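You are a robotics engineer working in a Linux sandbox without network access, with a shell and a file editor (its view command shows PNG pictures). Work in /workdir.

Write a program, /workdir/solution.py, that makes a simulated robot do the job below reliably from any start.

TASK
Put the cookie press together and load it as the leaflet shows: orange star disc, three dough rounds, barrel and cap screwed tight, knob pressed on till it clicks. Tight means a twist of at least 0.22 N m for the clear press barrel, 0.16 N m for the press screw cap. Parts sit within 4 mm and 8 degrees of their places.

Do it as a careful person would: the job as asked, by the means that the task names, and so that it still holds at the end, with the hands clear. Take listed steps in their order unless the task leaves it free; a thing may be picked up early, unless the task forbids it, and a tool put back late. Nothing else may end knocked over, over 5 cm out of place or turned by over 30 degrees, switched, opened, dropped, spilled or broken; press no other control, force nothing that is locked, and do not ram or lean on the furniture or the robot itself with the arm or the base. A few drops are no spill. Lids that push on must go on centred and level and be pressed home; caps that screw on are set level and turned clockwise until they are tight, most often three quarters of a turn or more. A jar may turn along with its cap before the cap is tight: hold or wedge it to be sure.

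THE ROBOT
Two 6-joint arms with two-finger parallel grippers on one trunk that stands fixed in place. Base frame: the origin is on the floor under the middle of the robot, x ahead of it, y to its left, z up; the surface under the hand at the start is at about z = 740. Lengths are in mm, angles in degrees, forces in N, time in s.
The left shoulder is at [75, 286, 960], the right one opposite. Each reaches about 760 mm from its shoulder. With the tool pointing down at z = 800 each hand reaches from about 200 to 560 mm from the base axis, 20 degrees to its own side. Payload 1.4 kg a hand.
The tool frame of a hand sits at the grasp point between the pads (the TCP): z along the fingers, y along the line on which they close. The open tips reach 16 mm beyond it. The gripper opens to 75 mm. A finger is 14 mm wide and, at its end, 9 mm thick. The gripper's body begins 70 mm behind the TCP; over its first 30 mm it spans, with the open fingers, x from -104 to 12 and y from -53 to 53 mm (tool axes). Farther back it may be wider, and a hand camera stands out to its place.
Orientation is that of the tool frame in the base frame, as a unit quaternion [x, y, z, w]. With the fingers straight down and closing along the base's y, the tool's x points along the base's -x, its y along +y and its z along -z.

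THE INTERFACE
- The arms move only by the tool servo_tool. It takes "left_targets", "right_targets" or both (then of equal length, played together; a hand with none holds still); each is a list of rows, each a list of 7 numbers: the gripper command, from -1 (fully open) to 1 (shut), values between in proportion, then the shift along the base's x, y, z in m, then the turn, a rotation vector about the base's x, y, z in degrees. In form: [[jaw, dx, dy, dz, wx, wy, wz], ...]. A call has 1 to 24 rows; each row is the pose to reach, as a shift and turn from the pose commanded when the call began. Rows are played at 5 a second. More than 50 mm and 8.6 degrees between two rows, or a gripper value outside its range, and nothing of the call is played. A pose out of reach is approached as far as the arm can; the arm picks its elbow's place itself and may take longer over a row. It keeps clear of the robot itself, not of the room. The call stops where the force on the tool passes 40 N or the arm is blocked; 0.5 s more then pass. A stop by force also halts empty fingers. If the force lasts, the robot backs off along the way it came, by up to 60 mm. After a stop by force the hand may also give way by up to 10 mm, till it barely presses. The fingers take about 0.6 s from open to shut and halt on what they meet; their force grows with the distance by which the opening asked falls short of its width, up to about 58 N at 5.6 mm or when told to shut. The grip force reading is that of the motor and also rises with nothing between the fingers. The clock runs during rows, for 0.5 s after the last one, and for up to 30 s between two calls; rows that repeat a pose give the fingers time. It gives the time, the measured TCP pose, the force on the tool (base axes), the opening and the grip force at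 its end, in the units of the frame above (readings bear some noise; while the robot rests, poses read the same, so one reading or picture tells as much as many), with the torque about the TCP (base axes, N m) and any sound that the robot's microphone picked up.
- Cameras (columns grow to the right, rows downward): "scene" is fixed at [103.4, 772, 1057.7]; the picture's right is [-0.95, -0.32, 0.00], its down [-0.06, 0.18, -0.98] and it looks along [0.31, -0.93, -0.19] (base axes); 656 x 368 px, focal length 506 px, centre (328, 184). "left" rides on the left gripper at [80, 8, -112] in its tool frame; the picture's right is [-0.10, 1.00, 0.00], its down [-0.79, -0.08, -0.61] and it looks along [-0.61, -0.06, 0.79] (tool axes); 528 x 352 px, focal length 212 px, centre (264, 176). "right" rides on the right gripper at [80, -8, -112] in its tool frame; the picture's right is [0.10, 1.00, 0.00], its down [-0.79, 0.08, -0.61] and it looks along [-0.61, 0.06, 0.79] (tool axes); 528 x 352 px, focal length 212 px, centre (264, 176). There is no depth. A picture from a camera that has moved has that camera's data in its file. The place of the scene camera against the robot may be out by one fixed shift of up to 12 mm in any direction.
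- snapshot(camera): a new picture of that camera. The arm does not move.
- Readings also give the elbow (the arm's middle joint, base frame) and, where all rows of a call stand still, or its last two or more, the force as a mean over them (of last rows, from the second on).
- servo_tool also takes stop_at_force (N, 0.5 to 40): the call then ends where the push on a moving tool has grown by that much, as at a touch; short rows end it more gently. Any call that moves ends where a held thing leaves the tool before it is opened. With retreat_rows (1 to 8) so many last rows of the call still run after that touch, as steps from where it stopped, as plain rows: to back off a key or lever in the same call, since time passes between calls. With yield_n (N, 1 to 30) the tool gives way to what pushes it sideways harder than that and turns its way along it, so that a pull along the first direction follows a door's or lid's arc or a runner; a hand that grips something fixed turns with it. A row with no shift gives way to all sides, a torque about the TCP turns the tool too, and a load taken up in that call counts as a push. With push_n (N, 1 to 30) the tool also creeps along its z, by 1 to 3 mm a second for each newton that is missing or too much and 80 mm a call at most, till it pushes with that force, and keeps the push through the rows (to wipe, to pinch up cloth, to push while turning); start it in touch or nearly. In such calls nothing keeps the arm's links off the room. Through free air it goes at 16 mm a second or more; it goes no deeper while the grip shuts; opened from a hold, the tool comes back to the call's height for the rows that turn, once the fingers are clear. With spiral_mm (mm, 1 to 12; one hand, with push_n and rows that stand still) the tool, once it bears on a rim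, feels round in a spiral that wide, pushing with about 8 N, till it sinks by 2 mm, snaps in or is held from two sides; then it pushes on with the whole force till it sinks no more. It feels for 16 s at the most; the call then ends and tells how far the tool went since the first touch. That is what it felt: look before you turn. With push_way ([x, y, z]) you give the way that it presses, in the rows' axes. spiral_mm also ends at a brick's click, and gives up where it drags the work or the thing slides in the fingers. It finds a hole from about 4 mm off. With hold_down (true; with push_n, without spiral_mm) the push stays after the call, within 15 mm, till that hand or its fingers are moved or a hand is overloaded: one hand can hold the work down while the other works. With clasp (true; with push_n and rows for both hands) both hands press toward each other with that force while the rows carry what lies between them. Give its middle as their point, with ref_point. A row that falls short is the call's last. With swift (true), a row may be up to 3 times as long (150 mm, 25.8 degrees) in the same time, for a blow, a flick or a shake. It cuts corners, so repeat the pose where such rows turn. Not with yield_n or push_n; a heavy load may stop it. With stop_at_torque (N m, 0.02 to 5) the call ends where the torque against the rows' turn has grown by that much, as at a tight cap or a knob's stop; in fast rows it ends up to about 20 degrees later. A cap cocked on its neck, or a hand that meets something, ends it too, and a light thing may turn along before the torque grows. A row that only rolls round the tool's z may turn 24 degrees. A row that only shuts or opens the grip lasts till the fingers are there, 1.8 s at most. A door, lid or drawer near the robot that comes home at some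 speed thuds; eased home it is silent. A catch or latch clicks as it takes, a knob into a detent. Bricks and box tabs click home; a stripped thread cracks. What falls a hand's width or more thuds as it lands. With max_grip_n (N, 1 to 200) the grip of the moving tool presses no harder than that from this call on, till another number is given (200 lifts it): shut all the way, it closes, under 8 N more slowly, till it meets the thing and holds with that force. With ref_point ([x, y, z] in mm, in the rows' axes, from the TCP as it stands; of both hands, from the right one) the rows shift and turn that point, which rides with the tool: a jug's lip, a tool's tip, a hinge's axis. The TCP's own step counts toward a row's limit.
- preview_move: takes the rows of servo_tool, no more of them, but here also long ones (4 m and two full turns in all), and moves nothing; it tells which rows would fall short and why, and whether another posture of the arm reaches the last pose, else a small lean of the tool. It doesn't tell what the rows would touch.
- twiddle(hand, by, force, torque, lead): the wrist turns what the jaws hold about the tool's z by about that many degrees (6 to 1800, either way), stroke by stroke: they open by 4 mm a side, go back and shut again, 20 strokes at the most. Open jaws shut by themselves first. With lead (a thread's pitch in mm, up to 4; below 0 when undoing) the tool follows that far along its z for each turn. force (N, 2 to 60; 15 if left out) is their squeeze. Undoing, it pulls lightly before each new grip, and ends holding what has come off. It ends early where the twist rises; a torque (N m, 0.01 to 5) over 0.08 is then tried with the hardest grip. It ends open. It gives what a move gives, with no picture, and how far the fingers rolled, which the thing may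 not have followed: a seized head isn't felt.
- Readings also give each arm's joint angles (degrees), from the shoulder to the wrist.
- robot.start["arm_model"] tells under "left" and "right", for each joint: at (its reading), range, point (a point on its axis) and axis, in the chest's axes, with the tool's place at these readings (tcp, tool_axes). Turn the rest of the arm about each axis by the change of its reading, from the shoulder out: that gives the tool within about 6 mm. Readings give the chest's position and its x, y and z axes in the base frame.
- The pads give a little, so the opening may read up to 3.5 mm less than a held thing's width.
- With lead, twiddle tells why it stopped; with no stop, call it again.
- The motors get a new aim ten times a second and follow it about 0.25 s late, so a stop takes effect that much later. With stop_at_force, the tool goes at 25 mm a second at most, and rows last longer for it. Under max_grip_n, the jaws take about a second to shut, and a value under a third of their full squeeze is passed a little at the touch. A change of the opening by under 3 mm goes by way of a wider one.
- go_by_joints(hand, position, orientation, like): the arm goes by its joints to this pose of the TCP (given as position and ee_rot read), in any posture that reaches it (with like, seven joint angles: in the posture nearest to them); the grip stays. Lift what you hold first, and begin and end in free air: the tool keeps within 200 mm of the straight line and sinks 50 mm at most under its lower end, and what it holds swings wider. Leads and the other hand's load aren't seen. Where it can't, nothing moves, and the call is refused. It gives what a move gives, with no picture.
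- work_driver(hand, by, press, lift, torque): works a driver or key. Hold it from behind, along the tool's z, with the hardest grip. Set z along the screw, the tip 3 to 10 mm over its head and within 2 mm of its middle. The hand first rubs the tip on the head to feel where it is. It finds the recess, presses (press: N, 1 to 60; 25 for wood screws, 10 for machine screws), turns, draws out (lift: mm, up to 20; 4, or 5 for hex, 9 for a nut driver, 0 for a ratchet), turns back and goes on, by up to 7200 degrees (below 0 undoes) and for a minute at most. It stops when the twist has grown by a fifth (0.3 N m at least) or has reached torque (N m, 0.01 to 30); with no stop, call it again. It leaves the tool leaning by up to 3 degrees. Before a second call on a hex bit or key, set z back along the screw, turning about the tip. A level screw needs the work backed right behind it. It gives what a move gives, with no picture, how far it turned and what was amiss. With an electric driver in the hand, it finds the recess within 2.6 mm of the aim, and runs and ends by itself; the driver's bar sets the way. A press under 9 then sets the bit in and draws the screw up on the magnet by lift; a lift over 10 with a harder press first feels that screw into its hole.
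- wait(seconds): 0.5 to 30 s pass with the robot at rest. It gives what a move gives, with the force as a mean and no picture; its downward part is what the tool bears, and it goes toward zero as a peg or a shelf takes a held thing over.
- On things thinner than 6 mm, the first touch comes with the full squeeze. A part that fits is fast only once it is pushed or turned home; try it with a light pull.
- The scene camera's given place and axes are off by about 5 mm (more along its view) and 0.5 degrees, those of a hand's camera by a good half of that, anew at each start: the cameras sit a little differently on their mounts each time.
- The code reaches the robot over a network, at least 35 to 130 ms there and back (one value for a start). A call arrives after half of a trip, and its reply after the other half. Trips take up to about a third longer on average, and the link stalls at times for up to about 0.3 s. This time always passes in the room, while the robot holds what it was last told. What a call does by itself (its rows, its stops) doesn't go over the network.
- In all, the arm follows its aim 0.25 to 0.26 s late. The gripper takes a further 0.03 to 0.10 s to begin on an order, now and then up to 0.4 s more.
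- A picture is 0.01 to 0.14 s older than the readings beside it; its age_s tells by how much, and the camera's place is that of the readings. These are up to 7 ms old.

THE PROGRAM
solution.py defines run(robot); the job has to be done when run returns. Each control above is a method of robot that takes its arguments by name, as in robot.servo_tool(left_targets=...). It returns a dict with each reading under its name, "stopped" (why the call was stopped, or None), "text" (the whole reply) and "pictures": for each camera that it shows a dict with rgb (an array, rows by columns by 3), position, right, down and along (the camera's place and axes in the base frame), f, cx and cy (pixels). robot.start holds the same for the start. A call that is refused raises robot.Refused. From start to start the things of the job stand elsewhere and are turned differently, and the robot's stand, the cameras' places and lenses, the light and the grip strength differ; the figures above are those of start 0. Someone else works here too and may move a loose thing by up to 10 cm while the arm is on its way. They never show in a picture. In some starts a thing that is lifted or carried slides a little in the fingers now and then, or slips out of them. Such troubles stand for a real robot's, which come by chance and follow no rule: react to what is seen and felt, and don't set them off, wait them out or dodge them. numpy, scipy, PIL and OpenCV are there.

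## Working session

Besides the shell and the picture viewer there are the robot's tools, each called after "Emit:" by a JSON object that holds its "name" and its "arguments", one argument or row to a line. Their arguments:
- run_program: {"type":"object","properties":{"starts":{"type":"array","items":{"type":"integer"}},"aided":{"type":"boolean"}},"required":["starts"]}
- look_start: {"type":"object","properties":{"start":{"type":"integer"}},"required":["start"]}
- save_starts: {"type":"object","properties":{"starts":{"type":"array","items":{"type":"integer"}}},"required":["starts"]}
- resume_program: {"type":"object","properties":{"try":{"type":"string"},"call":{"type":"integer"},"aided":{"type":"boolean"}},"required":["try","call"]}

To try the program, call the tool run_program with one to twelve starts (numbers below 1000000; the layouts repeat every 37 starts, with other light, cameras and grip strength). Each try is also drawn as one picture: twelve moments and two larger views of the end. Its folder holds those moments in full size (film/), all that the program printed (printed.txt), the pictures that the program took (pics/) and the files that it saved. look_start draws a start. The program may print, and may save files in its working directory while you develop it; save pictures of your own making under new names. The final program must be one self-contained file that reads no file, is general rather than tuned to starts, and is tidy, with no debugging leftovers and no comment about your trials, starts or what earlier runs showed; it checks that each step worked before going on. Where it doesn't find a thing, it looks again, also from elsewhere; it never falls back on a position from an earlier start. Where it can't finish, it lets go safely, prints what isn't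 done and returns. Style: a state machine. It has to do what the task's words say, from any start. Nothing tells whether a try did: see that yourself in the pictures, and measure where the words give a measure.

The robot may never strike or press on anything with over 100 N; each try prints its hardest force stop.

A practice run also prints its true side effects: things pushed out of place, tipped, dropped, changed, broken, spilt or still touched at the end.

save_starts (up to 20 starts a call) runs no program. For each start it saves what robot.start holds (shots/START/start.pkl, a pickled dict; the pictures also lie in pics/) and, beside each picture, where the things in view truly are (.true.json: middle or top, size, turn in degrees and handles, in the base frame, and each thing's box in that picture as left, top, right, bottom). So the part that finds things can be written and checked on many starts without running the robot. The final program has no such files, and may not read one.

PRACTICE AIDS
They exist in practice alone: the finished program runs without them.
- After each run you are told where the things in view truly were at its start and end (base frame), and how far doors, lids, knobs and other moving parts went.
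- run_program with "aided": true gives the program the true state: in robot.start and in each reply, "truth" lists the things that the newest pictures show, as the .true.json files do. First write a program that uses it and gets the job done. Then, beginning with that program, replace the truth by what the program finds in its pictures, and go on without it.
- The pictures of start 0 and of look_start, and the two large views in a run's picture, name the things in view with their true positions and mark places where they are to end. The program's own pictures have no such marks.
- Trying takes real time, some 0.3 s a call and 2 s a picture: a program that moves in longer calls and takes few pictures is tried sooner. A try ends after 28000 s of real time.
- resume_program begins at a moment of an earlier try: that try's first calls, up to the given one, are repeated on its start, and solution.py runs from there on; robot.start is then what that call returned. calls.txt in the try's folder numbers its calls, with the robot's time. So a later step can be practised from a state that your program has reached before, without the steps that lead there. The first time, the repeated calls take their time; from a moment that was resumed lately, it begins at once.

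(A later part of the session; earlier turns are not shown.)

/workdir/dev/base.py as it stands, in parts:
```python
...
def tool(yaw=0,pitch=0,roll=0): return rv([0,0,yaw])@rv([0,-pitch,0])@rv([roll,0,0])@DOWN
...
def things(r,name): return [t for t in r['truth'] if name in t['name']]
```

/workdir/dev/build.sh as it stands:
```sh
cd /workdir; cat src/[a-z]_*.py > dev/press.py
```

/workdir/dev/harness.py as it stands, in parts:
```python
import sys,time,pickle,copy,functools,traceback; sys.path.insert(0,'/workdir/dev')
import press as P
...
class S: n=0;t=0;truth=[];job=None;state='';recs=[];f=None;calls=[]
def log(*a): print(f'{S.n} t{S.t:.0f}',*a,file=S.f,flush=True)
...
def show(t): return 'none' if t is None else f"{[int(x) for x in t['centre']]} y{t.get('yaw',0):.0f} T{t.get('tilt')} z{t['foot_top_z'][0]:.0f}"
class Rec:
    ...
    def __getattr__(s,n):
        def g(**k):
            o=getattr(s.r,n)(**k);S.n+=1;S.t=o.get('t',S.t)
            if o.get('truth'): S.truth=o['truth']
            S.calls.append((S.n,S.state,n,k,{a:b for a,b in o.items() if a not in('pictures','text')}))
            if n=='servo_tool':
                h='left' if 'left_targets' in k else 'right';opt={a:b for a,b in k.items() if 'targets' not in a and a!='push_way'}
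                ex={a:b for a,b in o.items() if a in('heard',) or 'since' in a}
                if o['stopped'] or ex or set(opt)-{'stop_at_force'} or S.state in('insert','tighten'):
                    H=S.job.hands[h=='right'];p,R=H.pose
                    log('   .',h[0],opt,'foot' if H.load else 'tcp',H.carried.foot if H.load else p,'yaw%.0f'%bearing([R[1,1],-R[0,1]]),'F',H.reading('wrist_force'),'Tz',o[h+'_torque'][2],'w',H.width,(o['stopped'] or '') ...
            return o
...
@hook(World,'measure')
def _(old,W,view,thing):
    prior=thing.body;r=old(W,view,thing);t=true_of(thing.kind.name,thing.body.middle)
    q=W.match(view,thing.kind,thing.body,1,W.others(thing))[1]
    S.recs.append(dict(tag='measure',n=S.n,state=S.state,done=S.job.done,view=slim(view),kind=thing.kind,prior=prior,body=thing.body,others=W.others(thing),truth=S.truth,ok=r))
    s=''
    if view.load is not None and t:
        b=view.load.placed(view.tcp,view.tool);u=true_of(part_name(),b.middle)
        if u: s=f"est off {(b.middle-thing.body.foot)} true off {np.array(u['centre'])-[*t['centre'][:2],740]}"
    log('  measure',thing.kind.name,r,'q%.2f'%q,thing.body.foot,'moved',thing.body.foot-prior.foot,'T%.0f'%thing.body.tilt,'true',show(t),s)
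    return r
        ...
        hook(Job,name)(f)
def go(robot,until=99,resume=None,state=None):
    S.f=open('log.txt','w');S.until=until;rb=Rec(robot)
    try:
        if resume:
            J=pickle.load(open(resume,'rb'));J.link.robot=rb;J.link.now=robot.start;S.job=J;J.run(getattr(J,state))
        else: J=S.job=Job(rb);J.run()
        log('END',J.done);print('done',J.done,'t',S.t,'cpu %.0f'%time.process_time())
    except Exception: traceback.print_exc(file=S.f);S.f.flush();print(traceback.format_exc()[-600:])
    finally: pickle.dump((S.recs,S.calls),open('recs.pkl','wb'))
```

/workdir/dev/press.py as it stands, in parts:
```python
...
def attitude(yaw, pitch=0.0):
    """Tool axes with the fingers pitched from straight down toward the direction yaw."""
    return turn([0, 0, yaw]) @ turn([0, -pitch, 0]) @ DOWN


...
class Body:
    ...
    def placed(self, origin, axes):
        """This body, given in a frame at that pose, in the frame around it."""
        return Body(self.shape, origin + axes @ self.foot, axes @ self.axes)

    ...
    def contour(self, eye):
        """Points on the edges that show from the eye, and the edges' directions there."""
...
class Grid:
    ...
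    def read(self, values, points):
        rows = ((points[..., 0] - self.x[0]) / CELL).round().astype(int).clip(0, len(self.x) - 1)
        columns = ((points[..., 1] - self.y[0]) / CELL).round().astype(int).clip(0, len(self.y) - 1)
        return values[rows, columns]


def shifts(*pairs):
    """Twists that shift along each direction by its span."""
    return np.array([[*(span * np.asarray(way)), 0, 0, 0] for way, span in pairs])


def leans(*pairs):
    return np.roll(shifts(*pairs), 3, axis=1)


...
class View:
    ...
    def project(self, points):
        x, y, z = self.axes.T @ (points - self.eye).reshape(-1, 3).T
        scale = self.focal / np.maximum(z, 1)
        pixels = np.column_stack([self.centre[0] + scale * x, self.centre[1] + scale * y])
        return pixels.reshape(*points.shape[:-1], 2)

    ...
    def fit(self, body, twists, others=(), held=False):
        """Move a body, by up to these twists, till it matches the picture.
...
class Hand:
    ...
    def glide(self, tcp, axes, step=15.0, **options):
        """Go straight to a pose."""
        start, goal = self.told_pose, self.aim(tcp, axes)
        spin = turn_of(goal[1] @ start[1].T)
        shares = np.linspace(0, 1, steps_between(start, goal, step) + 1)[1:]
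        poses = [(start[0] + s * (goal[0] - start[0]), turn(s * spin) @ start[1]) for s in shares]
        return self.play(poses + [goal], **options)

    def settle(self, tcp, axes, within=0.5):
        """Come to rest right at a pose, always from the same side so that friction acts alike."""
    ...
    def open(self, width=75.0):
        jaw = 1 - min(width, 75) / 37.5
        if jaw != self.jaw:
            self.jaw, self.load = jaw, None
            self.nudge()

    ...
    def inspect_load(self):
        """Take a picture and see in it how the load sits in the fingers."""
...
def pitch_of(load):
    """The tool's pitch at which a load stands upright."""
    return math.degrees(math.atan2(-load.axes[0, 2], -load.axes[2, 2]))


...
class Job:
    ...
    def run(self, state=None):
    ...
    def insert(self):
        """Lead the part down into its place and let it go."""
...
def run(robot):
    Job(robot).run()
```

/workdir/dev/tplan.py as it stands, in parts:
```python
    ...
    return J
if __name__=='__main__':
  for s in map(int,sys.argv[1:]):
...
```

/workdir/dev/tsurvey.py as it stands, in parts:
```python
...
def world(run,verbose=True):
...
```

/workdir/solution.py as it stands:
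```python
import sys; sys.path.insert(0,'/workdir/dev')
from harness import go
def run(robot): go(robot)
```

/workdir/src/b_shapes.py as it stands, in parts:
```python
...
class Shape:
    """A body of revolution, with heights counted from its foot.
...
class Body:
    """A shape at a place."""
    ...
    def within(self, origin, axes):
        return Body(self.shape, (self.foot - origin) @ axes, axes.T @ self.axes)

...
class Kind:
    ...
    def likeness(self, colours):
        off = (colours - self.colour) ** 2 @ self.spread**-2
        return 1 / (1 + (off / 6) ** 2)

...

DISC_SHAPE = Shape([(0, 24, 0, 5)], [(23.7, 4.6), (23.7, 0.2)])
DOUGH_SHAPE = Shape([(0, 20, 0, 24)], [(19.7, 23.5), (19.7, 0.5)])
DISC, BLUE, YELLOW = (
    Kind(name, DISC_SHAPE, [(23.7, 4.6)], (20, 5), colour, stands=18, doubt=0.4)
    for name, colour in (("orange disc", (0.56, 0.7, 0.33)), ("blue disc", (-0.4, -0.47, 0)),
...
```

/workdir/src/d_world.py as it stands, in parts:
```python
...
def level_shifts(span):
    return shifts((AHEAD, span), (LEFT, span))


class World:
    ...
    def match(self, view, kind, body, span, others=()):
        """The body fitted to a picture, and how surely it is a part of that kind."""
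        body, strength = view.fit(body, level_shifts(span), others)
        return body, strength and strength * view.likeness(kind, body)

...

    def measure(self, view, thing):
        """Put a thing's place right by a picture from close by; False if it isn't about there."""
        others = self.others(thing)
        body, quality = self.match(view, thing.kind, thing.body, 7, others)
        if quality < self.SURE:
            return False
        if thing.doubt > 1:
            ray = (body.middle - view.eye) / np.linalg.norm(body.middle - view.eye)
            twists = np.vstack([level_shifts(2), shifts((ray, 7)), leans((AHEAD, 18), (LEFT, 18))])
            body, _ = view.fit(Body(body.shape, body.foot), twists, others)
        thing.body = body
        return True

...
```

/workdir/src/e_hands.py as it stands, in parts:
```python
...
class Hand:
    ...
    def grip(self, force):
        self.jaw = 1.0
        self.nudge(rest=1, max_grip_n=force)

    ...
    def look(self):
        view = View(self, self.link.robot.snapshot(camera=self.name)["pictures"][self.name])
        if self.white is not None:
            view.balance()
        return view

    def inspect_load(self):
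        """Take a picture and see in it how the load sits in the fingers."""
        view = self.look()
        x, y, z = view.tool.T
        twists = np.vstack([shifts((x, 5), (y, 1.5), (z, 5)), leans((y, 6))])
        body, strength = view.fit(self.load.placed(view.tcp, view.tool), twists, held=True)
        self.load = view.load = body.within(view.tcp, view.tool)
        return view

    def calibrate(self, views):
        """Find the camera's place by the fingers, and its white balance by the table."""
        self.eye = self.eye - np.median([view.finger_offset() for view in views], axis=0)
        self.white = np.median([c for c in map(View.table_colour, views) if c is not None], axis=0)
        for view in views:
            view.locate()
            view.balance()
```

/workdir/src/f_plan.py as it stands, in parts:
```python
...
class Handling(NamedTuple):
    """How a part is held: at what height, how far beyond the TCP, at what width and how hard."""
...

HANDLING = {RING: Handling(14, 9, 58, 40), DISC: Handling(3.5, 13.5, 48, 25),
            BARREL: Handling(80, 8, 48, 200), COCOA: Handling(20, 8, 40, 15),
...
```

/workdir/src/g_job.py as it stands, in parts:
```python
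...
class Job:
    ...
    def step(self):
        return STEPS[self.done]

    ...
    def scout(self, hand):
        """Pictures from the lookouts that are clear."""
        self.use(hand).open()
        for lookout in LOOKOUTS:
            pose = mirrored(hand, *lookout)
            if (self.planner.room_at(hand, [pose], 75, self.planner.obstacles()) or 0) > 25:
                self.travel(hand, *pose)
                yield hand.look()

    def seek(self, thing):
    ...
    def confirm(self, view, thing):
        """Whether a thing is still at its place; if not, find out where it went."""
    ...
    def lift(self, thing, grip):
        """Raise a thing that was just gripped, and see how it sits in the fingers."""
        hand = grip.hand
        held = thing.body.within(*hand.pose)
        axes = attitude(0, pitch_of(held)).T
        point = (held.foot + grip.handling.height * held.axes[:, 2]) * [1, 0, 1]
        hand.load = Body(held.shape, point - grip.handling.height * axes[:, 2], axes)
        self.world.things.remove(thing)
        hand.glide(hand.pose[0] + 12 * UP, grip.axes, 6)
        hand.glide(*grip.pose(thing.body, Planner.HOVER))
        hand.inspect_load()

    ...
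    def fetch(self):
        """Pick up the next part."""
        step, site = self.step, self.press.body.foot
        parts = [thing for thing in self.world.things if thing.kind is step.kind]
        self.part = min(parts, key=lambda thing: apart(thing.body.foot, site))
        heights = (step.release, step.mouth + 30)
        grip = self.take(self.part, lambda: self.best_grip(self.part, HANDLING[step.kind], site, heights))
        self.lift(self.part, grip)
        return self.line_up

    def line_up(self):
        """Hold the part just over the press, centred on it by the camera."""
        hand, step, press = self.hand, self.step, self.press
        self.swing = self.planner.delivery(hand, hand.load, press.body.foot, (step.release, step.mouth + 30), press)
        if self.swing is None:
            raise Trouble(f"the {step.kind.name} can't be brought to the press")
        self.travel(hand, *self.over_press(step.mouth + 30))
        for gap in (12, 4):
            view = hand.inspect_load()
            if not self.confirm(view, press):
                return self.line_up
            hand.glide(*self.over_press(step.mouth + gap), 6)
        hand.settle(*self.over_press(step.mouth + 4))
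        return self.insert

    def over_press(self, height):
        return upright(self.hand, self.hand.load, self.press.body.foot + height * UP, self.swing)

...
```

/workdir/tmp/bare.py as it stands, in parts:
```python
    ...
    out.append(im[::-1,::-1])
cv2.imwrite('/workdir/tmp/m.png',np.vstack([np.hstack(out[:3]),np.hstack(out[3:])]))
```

Emit:
{"name": "run_program", "arguments": {
  "starts": [0,1],
  "aided": true
}}

```text
start 0: the program ran to its end; ended at 153 s after 99 calls; force stops 0; side effects: none; picture: runs/019_start0/film.png
truly, at the start (base frame, mm): press foot ring middle [264.0, -4.0, 752.0], turned -59.0 degrees; orange star disc middle [335.0, 92.0, 760.0], turned -90.0 degrees; cocoa dough round middle [421.0, -8.0, 752.0], turned 149.0 degrees; vanilla dough round middle [561.0, 133.0, 752.0], turned -63.0 degrees; cocoa dough round middle [279.0, -217.0, 752.0], turned 153.0 degrees; press plunger middle [548.0, -55.0, 785.0], turned 136.0 degrees; clear press barrel middle [401.0, -227.0, 787.0], turned -16.0 degrees; press screw cap middle [539.0, -134.0, 748.0], turned -99.0 degrees; red press knob middle [364.0, 168.0, 754.0], turned 154.0 degrees; yellow flower disc middle [255.0, 92.0, 760.0], turned -90.0 degrees; small white board middle [363.0, -136.0, 743.0], turned -90.0 degrees; wooden disc rest middle [335.0, 92.0, 749.0], turned -90.0 degrees; blue clover disc middle [415.0, 91.0, 760.0], turned -90.0 degrees; clear square lid middle [333.0, -422.0, 760.0], turned -90.0 degrees; brown carton middle [288.0, 364.0, 754.0], turned -86.0 degrees; yellow carton middle [398.0, 364.0, 754.0], turned -95.0 degrees
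truly, at the end (base frame, mm): press foot ring middle [330.0, -52.0, 752.0], turned -72.0 degrees; orange star disc middle [331.0, -54.0, 754.0], turned -40.0 degrees; cocoa dough round middle [421.0, -8.0, 752.0], turned 149.0 degrees; vanilla dough round middle [561.0, 133.0, 752.0], turned -63.0 degrees; cocoa dough round middle [279.0, -217.0, 752.0], turned 153.0 degrees; press plunger middle [548.0, -55.0, 785.0], turned 136.0 degrees; clear press barrel middle [401.0, -227.0, 787.0], turned -16.0 degrees; press screw cap middle [539.0, -134.0, 748.0], turned -99.0 degrees; red press knob middle [364.0, 168.0, 754.0], turned 154.0 degrees; yellow flower disc middle [255.0, 92.0, 760.0], turned -90.0 degrees; wooden disc rest middle [335.0, 92.0, 749.0], turned -90.0 degrees; blue clover disc middle [415.0, 91.0, 760.0], turned -90.0 degrees; brown carton middle [288.0, 364.0, 754.0], turned -86.0 degrees; clear square lid middle [333.0, -422.0, 760.0], turned -90.0 degrees; yellow carton middle [398.0, 364.0, 754.0], turned -95.0 degrees; green carton middle [508.0, 364.0, 754.0], turned -87.0 degrees
truly, parts that move: pink cookie mailer right inner wall turns from 90 (shut) to 0 (open) degrees: -0 at the start, -0 to -0 on the way, -0 at the end; pink cookie mailer right wall top turns from 90 (shut) to 0 (open) degrees: -0 at the start, -0 to -0 on the way, -0 at the end; pink cookie mailer right outer wall turns from 90 (shut) to 0 (open) degrees: -0 at the start, -0 to -0 on the way, -0 at the end; pink cookie mailer right front ear turns from 90 (shut) to 0 (open) degrees: -0 at the start, -0 to -0 on the way, -0 at the end
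inspect: the press is nowhere to be seen
done 0 t 153.2 cpu 30

start 1: the program ran to its end; ended at 140 s after 85 calls; force stops 0; side effects: none; picture: runs/019_start1/film.png
truly, at the start (base frame, mm): press foot ring middle [346.0, -60.0, 752.0], turned 25.0 degrees; orange star disc middle [356.0, 92.0, 760.0], turned -91.0 degrees; cocoa dough round middle [277.0, -237.0, 755.0], turned 75.0 degrees; vanilla dough round middle [268.0, 4.0, 752.0], turned 9.0 degrees; cocoa dough round middle [452.0, -15.0, 752.0], turned -141.0 degrees; press plunger middle [419.0, 244.0, 785.0], turned 63.0 degrees; clear press barrel middle [507.0, -277.0, 787.0], turned 51.0 degrees; press screw cap middle [554.0, -149.0, 748.0], turned 169.0 degrees; red press knob middle [587.0, 148.0, 754.0], turned -43.0 degrees; yellow flower disc middle [276.0, 93.0, 760.0], turned -91.0 degrees; wooden disc rest middle [356.0, 92.0, 749.0], turned -91.0 degrees; small white board middle [363.0, -186.0, 743.0], turned -90.0 degrees; blue clover disc middle [436.0, 90.0, 760.0], turned -91.0 degrees; brown carton middle [288.0, 314.0, 754.0], turned -86.0 degrees; yellow carton middle [398.0, 314.0, 754.0], turned -95.0 degrees; clear square lid middle [333.0, -472.0, 760.0], turned -90.0 degrees
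truly, at the end (base frame, mm): press foot ring middle [346.0, -60.0, 752.0], turned 25.0 degrees; orange star disc middle [346.0, -61.0, 750.0], turned -35.0 degrees; cocoa dough round middle [277.0, -237.0, 755.0], turned 75.0 degrees; vanilla dough round middle [268.0, 4.0, 752.0], turned 9.0 degrees; cocoa dough round middle [452.0, -15.0, 752.0], turned -141.0 degrees; press plunger middle [419.0, 244.0, 785.0], turned 63.0 degrees; clear press barrel middle [507.0, -277.0, 787.0], turned 51.0 degrees; press screw cap middle [554.0, -149.0, 748.0], turned 169.0 degrees; red press knob middle [587.0, 148.0, 754.0], turned -43.0 degrees; yellow flower disc middle [276.0, 93.0, 760.0], turned -91.0 degrees; wooden disc rest middle [356.0, 92.0, 749.0], turned -91.0 degrees; blue clover disc middle [436.0, 90.0, 760.0], turned -91.0 degrees; brown carton middle [288.0, 314.0, 754.0], turned -86.0 degrees; yellow carton middle [398.0, 314.0, 754.0], turned -95.0 degrees; clear square lid middle [333.0, -472.0, 760.0], turned -90.0 degrees; green carton middle [508.0, 314.0, 754.0], turned -87.0 degrees
truly, parts that move: pink cookie mailer right inner wall turns from 90 (shut) to 0 (open) degrees: -0 at the start, -0 to -0 on the way, -0 at the end; pink cookie mailer right wall top turns from 90 (shut) to 0 (open) degrees: -0 at the start, -0 to -0 on the way, -0 at the end; pink cookie mailer right outer wall turns from 90 (shut) to 0 (open) degrees: -0 at the start, -0 to -0 on the way, -0 at the end; pink cookie mailer right front ear turns from 90 (shut) to 0 (open) degrees: -0 at the start, -0 to -0 on the way, -0 at the end
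inspect: the press is nowhere to be seen
done 0 t 139.4 cpu 28
```

```bash
cd /workdir; cut -c1-210 runs/019_start0/log.txt | head -42; echo; cut -c1-210 runs/019_start1/log.txt | sed -n 8,30p
cat > dev/show.py <<'E'
"""python3 dev/show.py run n1 n2 ... : crops of the recorded views with fitted contours"""
import sys,pickle; sys.path.insert(0,'/workdir/dev')
from press import *
def load(run): return pickle.load(open(f'/workdir/runs/{run}/recs.pkl','rb'))
def crop(v,bodies,centre=None,half=70,scale=3,label=''):
    c=v.project(bodies[0].middle if centre is None else centre)
    M=np.float32([[scale,0,-(c[0]-half-.5)*scale-.5],[0,scale,-(c[1]-half-.5)*scale-.5]])
    im=cv2.warpAffine(v.rgb[...,::-1],M,(2*half*scale,)*2,flags=cv2.INTER_CUBIC)
    for b,col in zip(bodies,[(0,255,0),(255,0,255),(0,255,255)]):
        for p in (v.project(b.contour(v.eye)[0])-c+half)*scale: 
            x,y=int(p[0]),int(p[1])
            if 0<=x<im.shape[1]-1 and 0<=y<im.shape[0]-1: im[y:y+2,x:x+1]=col
    cv2.putText(im,label,(3,14),0,.5,(0,0,255),1);return im
def sheet(ims,cols=4):
    cols=min(cols,len(ims));ims=ims+[ims[0]*0]*(-len(ims)%cols);cv2.imwrite('/workdir/tmp/m.png',np.vstack([np.hstack(ims[i:i+cols]) for i in range(0,len(ims),cols)]))
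if __name__=='__main__':
    ims=[]
    for a in sys.argv[1:]:
        if 'start' in a: R=load(a)[0];run=a;continue
        rs=[r for r in R if r['n']==int(a)];v=rs[0]['view']
        bs=[r['body'] if r['tag']=='measure' else r['body'].placed(v.tcp,v.tool) for r in rs if 'body' in r][::-1]
        ims.append(crop(v,bs,None if bs else v.tcp+v.tool[:,2]*30,label=f"{run[-7:]} {a} {rs[0]['state']}",half=65,scale=3))
    sheet(ims)
E
```

```text
0 t0 SURVEY orange disc
30 t43 PLACE_RING orange disc
32 t63   measure ring True q0.48 [262.3  -3.7 740.1] moved [-0.5  1.   0. ] T0 true [264, -4, 752] y-59 T0 z740 
34 t66   settle [0.5 0.8 1.2] -> [0.5 0.8 1.2] 0 calls
36 t68    . r {'max_grip_n': 40} tcp [262.9  -2.9 764.3] yaw56 F [-0.4 -0.7  0.6] Tz 0.0 w 75.1  
39 t70   load [ 0.8  0.3 23.6] d [ 0.2  0.3 -0.1] pitch 0.7 d0.9 w 56.9 true [263, -5, 801] y-59 T0 z789
41 t73   load [ 0.6  0.2 23.8] d [-0.1 -0.   0.2] pitch 0.2 d-0.5 w 56.9 true [334, -55, 789] y-72 T1 z776
47 t80   measure ring True q0.48 [330.  -54.5 740. ] moved [ 0.  -0.7  0. ] T0 true [332, -54, 752] y-72 T0 z740 
47 t80 FETCH orange disc
50 t84   measure orange disc True q0.66 [332.5  92.1 758.2] moved [-0.2  1.4  0. ] T0 true [335, 92, 760] y-90 T0 z758 
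52 t88   settle [0.6 0.8 1.5] -> [0.6 0.8 1.5] 0 calls
54 t90    . r {'max_grip_n': 25} tcp [333.1  92.9 776.7] yaw-5 F [0.1 0.4 0.9] Tz 0.02 w 71.5  
57 t92   load [-3.3  0.4 18.1] d [-2.6  0.4  4. ] pitch -1.1 d-0.7 w 46.5 true [336, 92, 814] y-90 T0 z812
57 t92 LINE_UP orange disc
59 t96   load [-3.5  0.3 18.5] d [-0.2 -0.1  0.4] pitch -2.5 d-1.5 w 46.5 true [328, -53, 805] y-43 T1 z802
59 t96   measure ring True q0.38 [331.  -55.2 740. ] moved [ 1.1 -0.7  0. ] T0 true [332, -54, 752] y-72 T0 z740 est off [-3.   2.3 61.1] true off [-4.  1. 65.]
61 t98   load [-2.6  0.3 17.5] d [ 0.8  0.  -1.1] pitch -1.5 d1.0 w 46.5 true [330, -55, 782] y-43 T2 z779
61 t98   measure ring True q0.32 [331.3 -55.9 740. ] moved [ 0.3 -0.7  0. ] T0 true [332, -54, 752] y-72 T0 z740 est off [-1.3  0.1 39.1] true off [-2. -1. 42.]
64 t102   settle [ 0.7 -0.6 -1.3] -> [0.4 0.  0.1] 2 calls
64 t102 INSERT orange disc
65 t102   load [-2.3  0.3 16.9] d [ 0.3 -0.  -0.5] pitch -1.0 d0.5 w 46.5 true [332, -56, 774] y-43 T2 z770
66 t104    . r {'stop_at_force': 8} foot [331.4 -56.2 768.7] yaw42 F [0.1 0.  0.3] Tz -0.01 w 46.5  
67 t105    . r {} tcp [330.1 -59.  780.4] yaw42 F [-1.  -1.9  1.1] Tz 0.02 w 46.5  
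68 t107    . r {} tcp [329.3 -58.5 780.5] yaw42 F [ 1.1 -0.7 -0.7] Tz -0.01 w 58.2  
68 t107 INSPECT orange disc
69 t107   measure press False q0.21 [331.3 -55.9 740. ] moved [0. 0. 0.] T0 true [330, -52, 752] y-72 T0 z740 
69 t107   TRACE press False [331.3 -55.9 740. ] true [330, -52, 752] y-72 T0 z740
74 t113   TRACE press False [331.3 -55.9 740. ] true [330, -52, 752] y-72 T0 z740
76 t117   TRACE press False [331.3 -55.9 740. ] true [330, -52, 752] y-72 T0 z740
78 t120   TRACE press False [331.3 -55.9 740. ] true [330, -52, 752] y-72 T0 z740
80 t123   TRACE press False [331.3 -55.9 740. ] true [330, -52, 752] y-72 T0 z740
82 t127   TRACE press False [331.3 -55.9 740. ] true [330, -52, 752] y-72 T0 z740
84 t129   TRACE press False [331.3 -55.9 740. ] true [330, -52, 752] y-72 T0 z740
87 t134   TRACE press False [331.3 -55.9 740. ] true [330, -52, 752] y-72 T0 z740
89 t137   TRACE press False [331.3 -55.9 740. ] true [330, -52, 752] y-72 T0 z740
91 t141   TRACE press False [331.3 -55.9 740. ] true [330, -52, 752] y-72 T0 z740
93 t144   TRACE press False [331.3 -55.9 740. ] true [330, -52, 752] y-72 T0 z740
95 t147   TRACE press False [331.3 -55.9 740. ] true [330, -52, 752] y-72 T0 z740
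97 t150   TRACE press False [331.3 -55.9 740. ] true [330, -52, 752] y-72 T0 z740
99 t153   TRACE press False [331.3 -55.9 740. ] true [330, -52, 752] y-72 T0 z740
99 t153 TROUBLE the press is nowhere to be seen
99 t153 END 0

41 t75 LINE_UP orange disc
43 t78   load [-4.5  0.9 23. ] d [ 0.   0.  -0.1] pitch -2.9 d-0.8 w 45.2 true [345, -59, 806] y-34 T2 z803
43 t78   measure ring True q0.37 [352.9 -57.  740.1] moved [ 1.1 -0.3  0. ] T0 true [346, -60, 752] y25 T0 z740 est off [ 0.9  2.6 59.8] true off [-1.  1. 66.]
45 t80   load [-3.5  0.5 21.5] d [ 1.  -0.4 -1.6] pitch -0.8 d2.2 w 45.2 true [345, -63, 784] y-34 T3 z780
45 t80   measure ring True q0.41 [353.  -56.9 740.1] moved [0.1 0.1 0. ] T0 true [346, -60, 752] y25 T0 z740 est off [-0.6 -1.1 39.9] true off [-1. -3. 44.]
50 t87   settle [-2.  -2.5 -4.8] -> [0.6 0.8 0.5] 4 calls
50 t87 INSERT orange disc
51 t87   load [-4.   0.7 22.3] d [-0.5  0.2  0.8] pitch -2.0 d-1.2 w 45.2 true [346, -61, 776] y-34 T0 z773
52 t89    . r {'stop_at_force': 8} foot [353.9 -55.5 767.8] yaw40 F [ 0.1 -0.3  0. ] Tz -0.01 w 45.2  
53 t90    . r {} tcp [351.  -60.4 785.7] yaw40 F [-0.4  0.  -0.2] Tz -0.03 w 45.2  
54 t92    . r {} tcp [351.3 -60.4 785.5] yaw40 F [ 0.2 -0.3  1.2] Tz -0.04 w 57.1  
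54 t92 INSPECT orange disc
55 t92   measure press False q0.02 [353.  -56.9 740.1] moved [0. 0. 0.] T0 true [346, -60, 752] y25 T0 z740 
55 t92   TRACE press False [353.  -56.9 740.1] true [346, -60, 752] y25 T0 z740
60 t98   TRACE press False [353.  -56.9 740.1] true [346, -60, 752] y25 T0 z740
62 t102   TRACE press False [353.  -56.9 740.1] true [346, -60, 752] y25 T0 z740
64 t105   TRACE press False [353.  -56.9 740.1] true [346, -60, 752] y25 T0 z740
66 t108   TRACE press False [353.  -56.9 740.1] true [346, -60, 752] y25 T0 z740
68 t112   TRACE press False [353.  -56.9 740.1] true [346, -60, 752] y25 T0 z740
70 t115   TRACE press False [353.  -56.9 740.1] true [346, -60, 752] y25 T0 z740
73 t120   TRACE press False [353.  -56.9 740.1] true [346, -60, 752] y25 T0 z740
75 t122   TRACE press False [353.  -56.9 740.1] true [346, -60, 752] y25 T0 z740
77 t126   TRACE press False [353.  -56.9 740.1] true [346, -60, 752] y25 T0 z740
```

```bash
cd /workdir; sed -i "s/            if n=='servo_tool':/            if n=='servo_tool':\n                S.job.link.now=o/" dev/harness.py; python3 dev/show.py 019_start0 32 39 50 53 57 61 65 69 019_start1 38 43 51 55
```

```text
Traceback (most recent call last):
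  File "/workdir/dev/show.py", line 20, in <module>
    rs=[r for r in R if r['n']==int(a)];v=rs[0]['view']
                                          ~~^^^
IndexError: list index out of range
```

View /workdir/tmp/m.png

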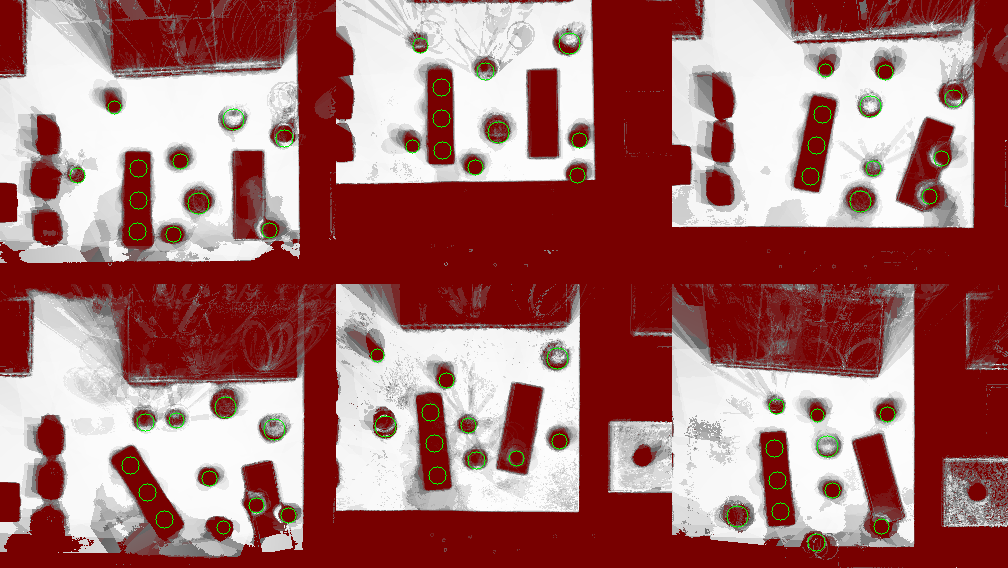

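```bash
cd /workdir; cut -c1-200 runs/019_start1/log.txt | sed -n 1,8p; python3 dev/show.py 019_start0 32 39 50 53 57 61 65 69 019_start1 41 43 51 55 && echo ok
```

```text
0 t0 SURVEY orange disc
30 t43 PLACE_RING orange disc
30 t43 FETCH orange disc
33 t65   measure orange disc True q0.60 [359.7  97.3 758.1] moved [0.5 2.9 0. ] T0 true [356, 92, 760] y-91 T0 z758 
36 t70   settle [-1.4  0.1 -1.7] -> [-1.   0.3 -1.5] 1 calls
38 t72    . r {'max_grip_n': 25} tcp [358.7  97.6 773.7] yaw-7 F [ 0.4 -0.2 -0.5] Tz -0.02 w 72.1  
41 t75   load [-4.5  0.9 23.1] d [-3.1  0.9  7. ] pitch -2.2 d-2.0 w 45.2 true [357, 94, 815] y-81 T1 z812
41 t75 LINE_UP orange disc
ok
```

View /workdir/tmp/m.png

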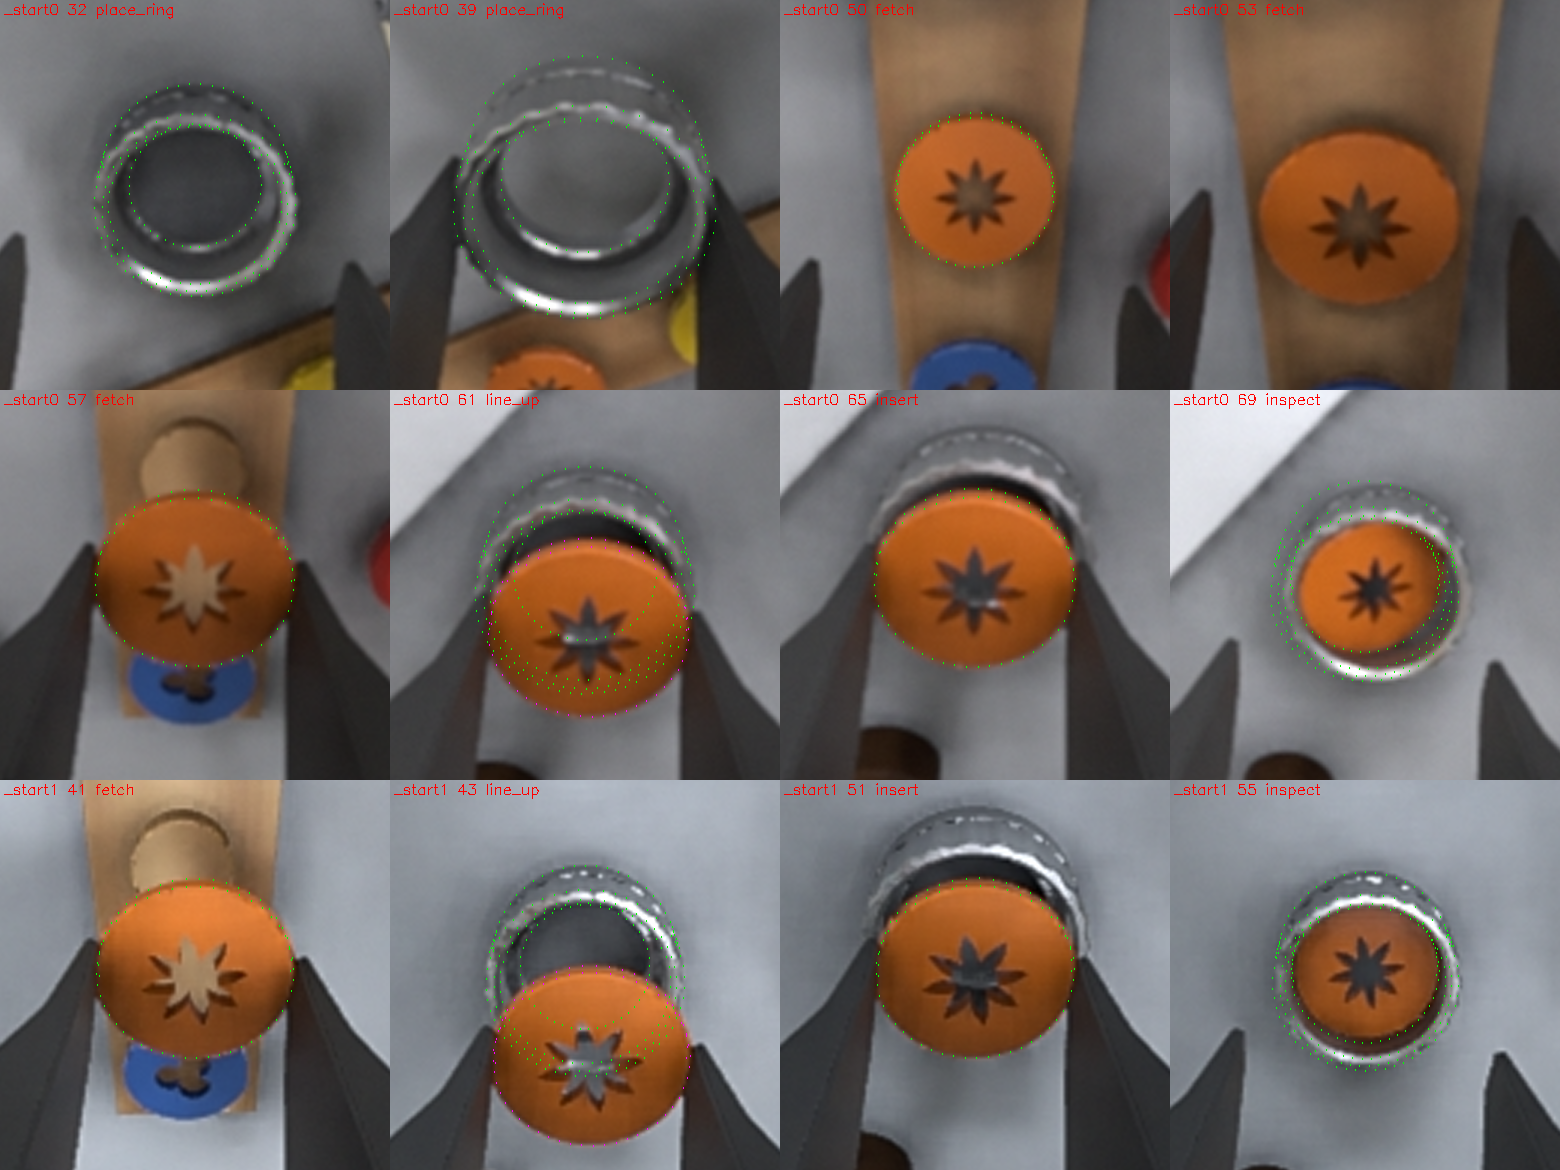

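```bash
cd /workdir; python3 - <<'E'
p='/workdir/src/b_shapes.py';s=open(p).read()
s=s.replace("DISC_SHAPE = Shape([(0, 24, 0, 5)], [(23.7, 4.6), (23.7, 0.2)])","DISC_SHAPE = Shape([(0, 23.5, 0, 5)], [(23, 4.6), (23, 0.2)])").replace("[(23.7, 4.6)], (20, 5)","[(23, 4.6)], (20, 5)")
open(p,'w').write(s)
p='/workdir/src/d_world.py';s=open(p).read()
s=s.replace("return body, strength and strength * view.likeness(kind, body)","return body, strength and strength * (1 if kind.name == 'press' else view.likeness(kind, body))")
s=s.replace('''        body, quality = self.match(view, thing.kind, thing.body, 7, others)
        if quality < self.SURE:''','''        body, quality = self.match(view, thing.kind, thing.body, span, others)
        if quality < 0.6 * self.SURE:''').replace("def measure(self, view, thing):","def measure(self, view, thing, span=7.0):")
open(p,'w').write(s)
p='/workdir/src/e_hands.py';s=open(p).read()
old=s[s.index("        x, y, z = view.tool.T"):s.index("    def calibrate")]
s=s.replace(old,'''        x, y, z = view.tool.T
        before = self.load.placed(view.tcp, view.tool)
        body, _ = view.fit(before, np.vstack([shifts((x, 5), (y, 1.5), (z, 5)), leans((y, 6))]), held=True)
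        points = before.contour(view.eye)[0]
        moved = body.foot + (points - before.foot) @ before.axes @ body.axes.T
        if np.linalg.norm(view.project(moved) - view.project(points), axis=1).mean() > 1.5:
            self.load = view.load = body.within(view.tcp, view.tool)
        return view

''')
open(p,'w').write(s)
p='/workdir/src/g_job.py';s=open(p).read()
s=s.replace('''        hand.look()
        hand.grip(grip.handling.force)''','''        hand.look()
        hand.grip(grip.handling.force)''')
old=s[s.index("        held = thing.body.within(*hand.pose)"):s.index("        self.world.things.remove(thing)")]
s=s.replace(old,'''        held = thing.body.within(*hand.pose)
        axes = attitude(0, pitch_of(held)).T
        point = (held.foot + grip.handling.height * held.axes[:, 2]) * [1, 0, 1]
        hand.load = Body(held.shape, point - grip.handling.height * axes[:, 2], axes)
        view = hand.look()
        hand.load = view.fit(hand.carried, level_shifts(3), held=True)[0].within(*hand.pose)
''')
open(p,'w').write(s)
p='/workdir/dev/harness.py';s=open(p).read()
s=s.replace("def _(old,W,view,thing):\n    prior=thing.body;r=old(W,view,thing)","def _(old,W,view,thing,*a):\n    prior=thing.body;r=old(W,view,thing,*a)")
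open(p,'w').write(s)
E
sh dev/build.sh
```

```text
(no output)
```

Emit:
{"name": "run_program", "arguments": {
  "starts": [0,1],
  "aided": true
}}

```text
start 0: the program ran to its end; ended at 189 s after 125 calls; force stops 0; side effects: none; picture: runs/020_start0/film.png
truly, at the start (base frame, mm): press foot ring middle [264.0, -4.0, 752.0], turned -59.0 degrees; orange star disc middle [335.0, 92.0, 760.0], turned -90.0 degrees; cocoa dough round middle [421.0, -8.0, 752.0], turned 149.0 degrees; vanilla dough round middle [561.0, 133.0, 752.0], turned -63.0 degrees; cocoa dough round middle [279.0, -217.0, 752.0], turned 153.0 degrees; press plunger middle [548.0, -55.0, 785.0], turned 136.0 degrees; clear press barrel middle [401.0, -227.0, 787.0], turned -16.0 degrees; press screw cap middle [539.0, -134.0, 748.0], turned -99.0 degrees; red press knob middle [364.0, 168.0, 754.0], turned 154.0 degrees; yellow flower disc middle [255.0, 92.0, 760.0], turned -90.0 degrees; small white board middle [363.0, -136.0, 743.0], turned -90.0 degrees; wooden disc rest middle [335.0, 92.0, 749.0], turned -90.0 degrees; blue clover disc middle [415.0, 91.0, 760.0], turned -90.0 degrees; clear square lid middle [333.0, -422.0, 760.0], turned -90.0 degrees; brown carton middle [288.0, 364.0, 754.0], turned -86.0 degrees; yellow carton middle [398.0, 364.0, 754.0], turned -95.0 degrees
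truly, at the end (base frame, mm): press foot ring middle [334.0, -52.0, 752.0], turned -72.0 degrees; orange star disc middle [334.0, -51.0, 750.0], turned -42.0 degrees; cocoa dough round middle [421.0, -8.0, 752.0], turned 149.0 degrees; vanilla dough round middle [561.0, 133.0, 752.0], turned -63.0 degrees; cocoa dough round middle [279.0, -217.0, 752.0], turned 153.0 degrees; press plunger middle [548.0, -55.0, 785.0], turned 136.0 degrees; clear press barrel middle [299.0, -90.0, 782.0], turned -60.0 degrees; press screw cap middle [539.0, -134.0, 748.0], turned -99.0 degrees; red press knob middle [364.0, 168.0, 754.0], turned 154.0 degrees; yellow flower disc middle [255.0, 92.0, 760.0], turned -90.0 degrees; wooden disc rest middle [335.0, 92.0, 749.0], turned -90.0 degrees; blue clover disc middle [415.0, 91.0, 760.0], turned -90.0 degrees; brown carton middle [288.0, 364.0, 754.0], turned -86.0 degrees; clear square lid middle [333.0, -422.0, 760.0], turned -90.0 degrees; yellow carton middle [398.0, 364.0, 754.0], turned -95.0 degrees; small white board middle [363.0, -136.0, 743.0], turned -90.0 degrees
truly, parts that move: pink cookie mailer right inner wall turns from 90 (shut) to 0 (open) degrees: -0 at the start, -0 to -0 on the way, -0 at the end; pink cookie mailer right wall top turns from 90 (shut) to 0 (open) degrees: -0 at the start, -0 to -0 on the way, -0 at the end; pink cookie mailer right outer wall turns from 90 (shut) to 0 (open) degrees: -0 at the start, -0 to -0 on the way, -0 at the end; pink cookie mailer right front ear turns from 90 (shut) to 0 (open) degrees: -0 at the start, -0 to -0 on the way, -0 at the end
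inspect: the press is nowhere to be seen
done 1 t 189.3 cpu 41

start 1: the program ran to its end; ended at 78 s after 39 calls; force stops 0; side effects: none; picture: runs/020_start1/film.png
truly, at the start (base frame, mm): press foot ring middle [346.0, -60.0, 752.0], turned 25.0 degrees; orange star disc middle [356.0, 92.0, 760.0], turned -91.0 degrees; cocoa dough round middle [277.0, -237.0, 755.0], turned 75.0 degrees; vanilla dough round middle [268.0, 4.0, 752.0], turned 9.0 degrees; cocoa dough round middle [452.0, -15.0, 752.0], turned -141.0 degrees; press plunger middle [419.0, 244.0, 785.0], turned 63.0 degrees; clear press barrel middle [507.0, -277.0, 787.0], turned 51.0 degrees; press screw cap middle [554.0, -149.0, 748.0], turned 169.0 degrees; red press knob middle [587.0, 148.0, 754.0], turned -43.0 degrees; yellow flower disc middle [276.0, 93.0, 760.0], turned -91.0 degrees; wooden disc rest middle [356.0, 92.0, 749.0], turned -91.0 degrees; small white board middle [363.0, -186.0, 743.0], turned -90.0 degrees; blue clover disc middle [436.0, 90.0, 760.0], turned -91.0 degrees; brown carton middle [288.0, 314.0, 754.0], turned -86.0 degrees; yellow carton middle [398.0, 314.0, 754.0], turned -95.0 degrees; clear square lid middle [333.0, -472.0, 760.0], turned -90.0 degrees
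truly, at the end (base frame, mm): press foot ring middle [346.0, -60.0, 752.0], turned 25.0 degrees; orange star disc middle [356.0, 97.0, 760.0], turned -90.0 degrees; cocoa dough round middle [277.0, -237.0, 755.0], turned 75.0 degrees; vanilla dough round middle [268.0, 4.0, 752.0], turned 9.0 degrees; cocoa dough round middle [452.0, -15.0, 752.0], turned -141.0 degrees; press plunger middle [419.0, 244.0, 785.0], turned 63.0 degrees; clear press barrel middle [507.0, -277.0, 787.0], turned 51.0 degrees; press screw cap middle [554.0, -149.0, 748.0], turned 169.0 degrees; red press knob middle [587.0, 148.0, 754.0], turned -43.0 degrees; wooden disc rest middle [356.0, 92.0, 749.0], turned -91.0 degrees; yellow flower disc middle [276.0, 93.0, 760.0], turned -91.0 degrees; blue clover disc middle [436.0, 90.0, 760.0], turned -91.0 degrees; yellow carton middle [398.0, 314.0, 754.0], turned -95.0 degrees; brown carton middle [288.0, 314.0, 754.0], turned -86.0 degrees; green carton middle [508.0, 314.0, 754.0], turned -87.0 degrees; small white board middle [363.0, -186.0, 743.0], turned -90.0 degrees
truly, parts that move: pink cookie mailer right inner wall turns from 90 (shut) to 0 (open) degrees: -0 at the start, -0 to -0 on the way, -0 at the end; pink cookie mailer right wall top turns from 90 (shut) to 0 (open) degrees: -0 at the start, -0 to -0 on the way, -0 at the end; pink cookie mailer right outer wall turns from 90 (shut) to 0 (open) degrees: -0 at the start, -0 to -0 on the way, -0 at the end; pink cookie mailer right front ear turns from 90 (shut) to 0 (open) degrees: -0 at the start, -0 to -0 on the way, -0 at the end
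fetch: the fingers missed the orange disc
done 0 t 77.5 cpu 23
```

```bash
cd /workdir; cut -c1-200 runs/020_start0/log.txt | grep -v TRACE | sed -n 11,60p; echo; cut -c1-200 runs/020_start1/log.txt | sed -n 4,30p
```

```text
53 t90   settle [ 0.5 -0.1  1.1] -> [ 0.5 -0.1  1.1] 0 calls
55 t92    . r {'max_grip_n': 25} tcp [330.9  92.6 773.8] yaw-5 F [-0.8 -1.2  0.5] Tz 0.04 w 46.2  
59 t95   load [-0.5  0.2 15.7] d [0. 0. 0.] pitch -0.3 d0.0 w 46.2 true [335, 91, 810] y-90 T0 z807
59 t95 LINE_UP orange disc
61 t98   load [-0.5  0.2 15.7] d [0. 0. 0.] pitch -0.3 d0.0 w 46.2 true [332, -50, 802] y-42 T0 z800
61 t98   measure ring True q0.39 [333.  -52.7 740. ] moved [ 0.6 -0.7  0. ] T0 true [334, -52, 752] y-72 T0 z740 est off [-2.5  1.7 62.7] true off [-2.  2. 62.]
63 t100   load [-0.5  0.2 15.7] d [0. 0. 0.] pitch -0.3 d0.0 w 46.2 true [335, -50, 779] y-42 T0 z777
63 t100   measure ring True q0.39 [333.3 -52.7 740. ] moved [0.3 0.  0. ] T0 true [334, -52, 752] y-72 T0 z740 est off [ 0.2  1.1 39.6] true off [ 1.  2. 39.]
66 t105   settle [-0.4 -0.7 -1. ] -> [ 0.1 -0.2 -1. ] 2 calls
66 t105 INSERT orange disc
67 t105   load [-0.5  0.2 15.7] d [0. 0. 0.] pitch -0.3 d0.0 w 46.2 true [335, -52, 769] y-43 T0 z766
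68 t106    . r {'stop_at_force': 8} foot [333.6 -52.9 765.2] yaw42 F [ 0.3 -0.2  0.3] Tz -0.02 w 46.2  
69 t107    . r {} tcp [332.7 -53.5 780.4] yaw42 F [-0.1  0.9  0.5] Tz 0.02 w 58.4  
70 t109    . r {} tcp [332.  -54.7 826.8] yaw42 F [ 0.2 -0.2 -1.4] Tz -0.02 w 58.4  
70 t109 INSPECT orange disc
71 t109   measure press True q0.53 [332.6 -51.6 740. ] moved [-0.8  1.1  0. ] T0 true [334, -52, 752] y-72 T0 z740 
71 t109 ADVANCE orange disc
71 t109 FETCH barrel
74 t113   measure barrel True q0.53 [ 401.2 -227.1  739.9] moved [-0.1 -0.7  0. ] T0 true [401, -227, 787] y-16 T0 z740 
76 t116   settle [-0.7 -0.4 -0.2] -> [-0.7 -0.4 -0.2] 0 calls
78 t118    . r {'max_grip_n': 200} tcp [ 399.7 -227.7  826.7] yaw12 F [ 1.   0.2 -0.7] Tz 0.01 w 47.0  
82 t121   load [-1.6 -0.2 86.8] d [0. 0. 0.] pitch 0.1 d0.0 w 47.0 true [404, -227, 839] y-16 T0 z791
82 t121 LINE_UP barrel
84 t125   load [-1.6 -0.2 86.8] d [0. 0. 0.] pitch 0.1 d0.0 w 47.0 true [335, -50, 845] y14 T1 z797
84 t125   measure press True q0.43 [332.8 -51.9 740. ] moved [ 0.3 -0.3  0. ] T0 true [334, -52, 752] y-72 T0 z740 est off [  1.6   1.4 104.9] true off [  1.   2. 105.]
86 t128   load [-1.6 -0.2 86.8] d [0. 0. 0.] pitch 0.1 d0.0 w 47.0 true [334, -53, 823] y14 T1 z776
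86 t128   measure press True q0.48 [334.8 -48.2 740. ] moved [2.  3.7 0. ] T0 true [334, -52, 752] y-72 T0 z740 est off [-2.3 -3.9 83.5] true off [ 0. -1. 83.]
88 t132   settle [-0.1  0.7  1. ] -> [-0.4 -0.2 -1.3] 1 calls
88 t132 INSERT barrel
89 t132   load [-1.6 -0.2 86.8] d [0. 0. 0.] pitch 0.1 d0.0 w 47.0 true [335, -48, 814] y14 T0 z767
90 t136    . r {'stop_at_force': 8} foot [335.2 -47.6 763.7] yaw42 F [0.8 1.2 3.5] Tz -0.01 w 47.0  
91 t137    . r {'push_n': 6} foot [335.1 -47.4 763.4] yaw42 F [2.2 2.  6.4] Tz -0.03 w 47.0  
92 t138    . r {} foot [335.2 -47.4 763.6] yaw42 F [ 0.8 -0.4  4.1] Tz 0.03 w 47.0  
93 t140    . r {} tcp [332.2 -50.2 842.1] yaw43 F [ 0.6 -0.9  0.4] Tz -0.01 w 58.8  
94 t141    . r {} tcp [332.7 -50.1 887.8] yaw43 F [-0.2  0.7 -1.1] Tz 0.01 w 58.8  
94 t141 INSPECT barrel
95 t141   measure press False q0.06 [334.8 -48.2 740. ] moved [0. 0. 0.] T0 true [334, -52, 752] y-72 T0 z740 
125 t189 TROUBLE the press is nowhere to be seen
125 t189 END 1

33 t67   measure orange disc True q0.68 [359.5  97.7 758. ] moved [-0.3  3.1  0. ] T0 true [356, 92, 760] y-91 T0 z758 
37 t73   settle [-0.7  0.6 -2.3] -> [-0.5  0.2  0.7] 2 calls
39 t78    . r {'max_grip_n': 25} tcp [359.4  98.4 775.8] yaw-7 F [ 0.2  0.2 -0.3] Tz -0.04 w 0.0  
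39 t78 TROUBLE the fingers missed the orange disc
39 t78 END 0
```

```bash
cd /workdir; python3 - <<'E'
p='/workdir/src/g_job.py';s=open(p).read()
old=s[s.index("        for gap in (12, 4):"):s.index("        hand.settle(*self.over_press(step.mouth + 4))")]
s=s.replace(old,'''        if not self.confirm(hand.inspect_load(), press):
            return self.line_up
        hand.glide(*self.over_press(step.mouth + 14), 6)
        hand.look()
        hand.glide(*self.over_press(step.mouth + 4), 5)
''').replace("step.mouth + 30","step.mouth + 35")
open(p,'w').write(s)
p='/workdir/src/f_plan.py';s=open(p).read()
s=s.replace("DISC: Handling(3.5, 13.5, 48, 25)","DISC: Handling(2, 14, 47, 25)")
open(p,'w').write(s)
p='/workdir/dev/harness.py';s=open(p).read()
s=s.replace('''    log('  measure',''','''        if u and S.cheat and S.state=='line_up':
            d=(b.middle-thing.body.foot)-(np.array(u['centre'])-[*t['centre'][:2],740]);d[2]=0;thing.body=thing.body.moved(np.r_[d,0,0,0])
    log('  measure',''').replace("def go(robot,until=99,","def go(robot,until=99,cheat=False,").replace("S.until=until;","S.until=until;S.cheat=cheat;")
open(p,'w').write(s)
E
sed -i 's/go(robot)/go(robot,cheat=True)/' solution.py; sh dev/build.sh
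```

```text
(no output)
```

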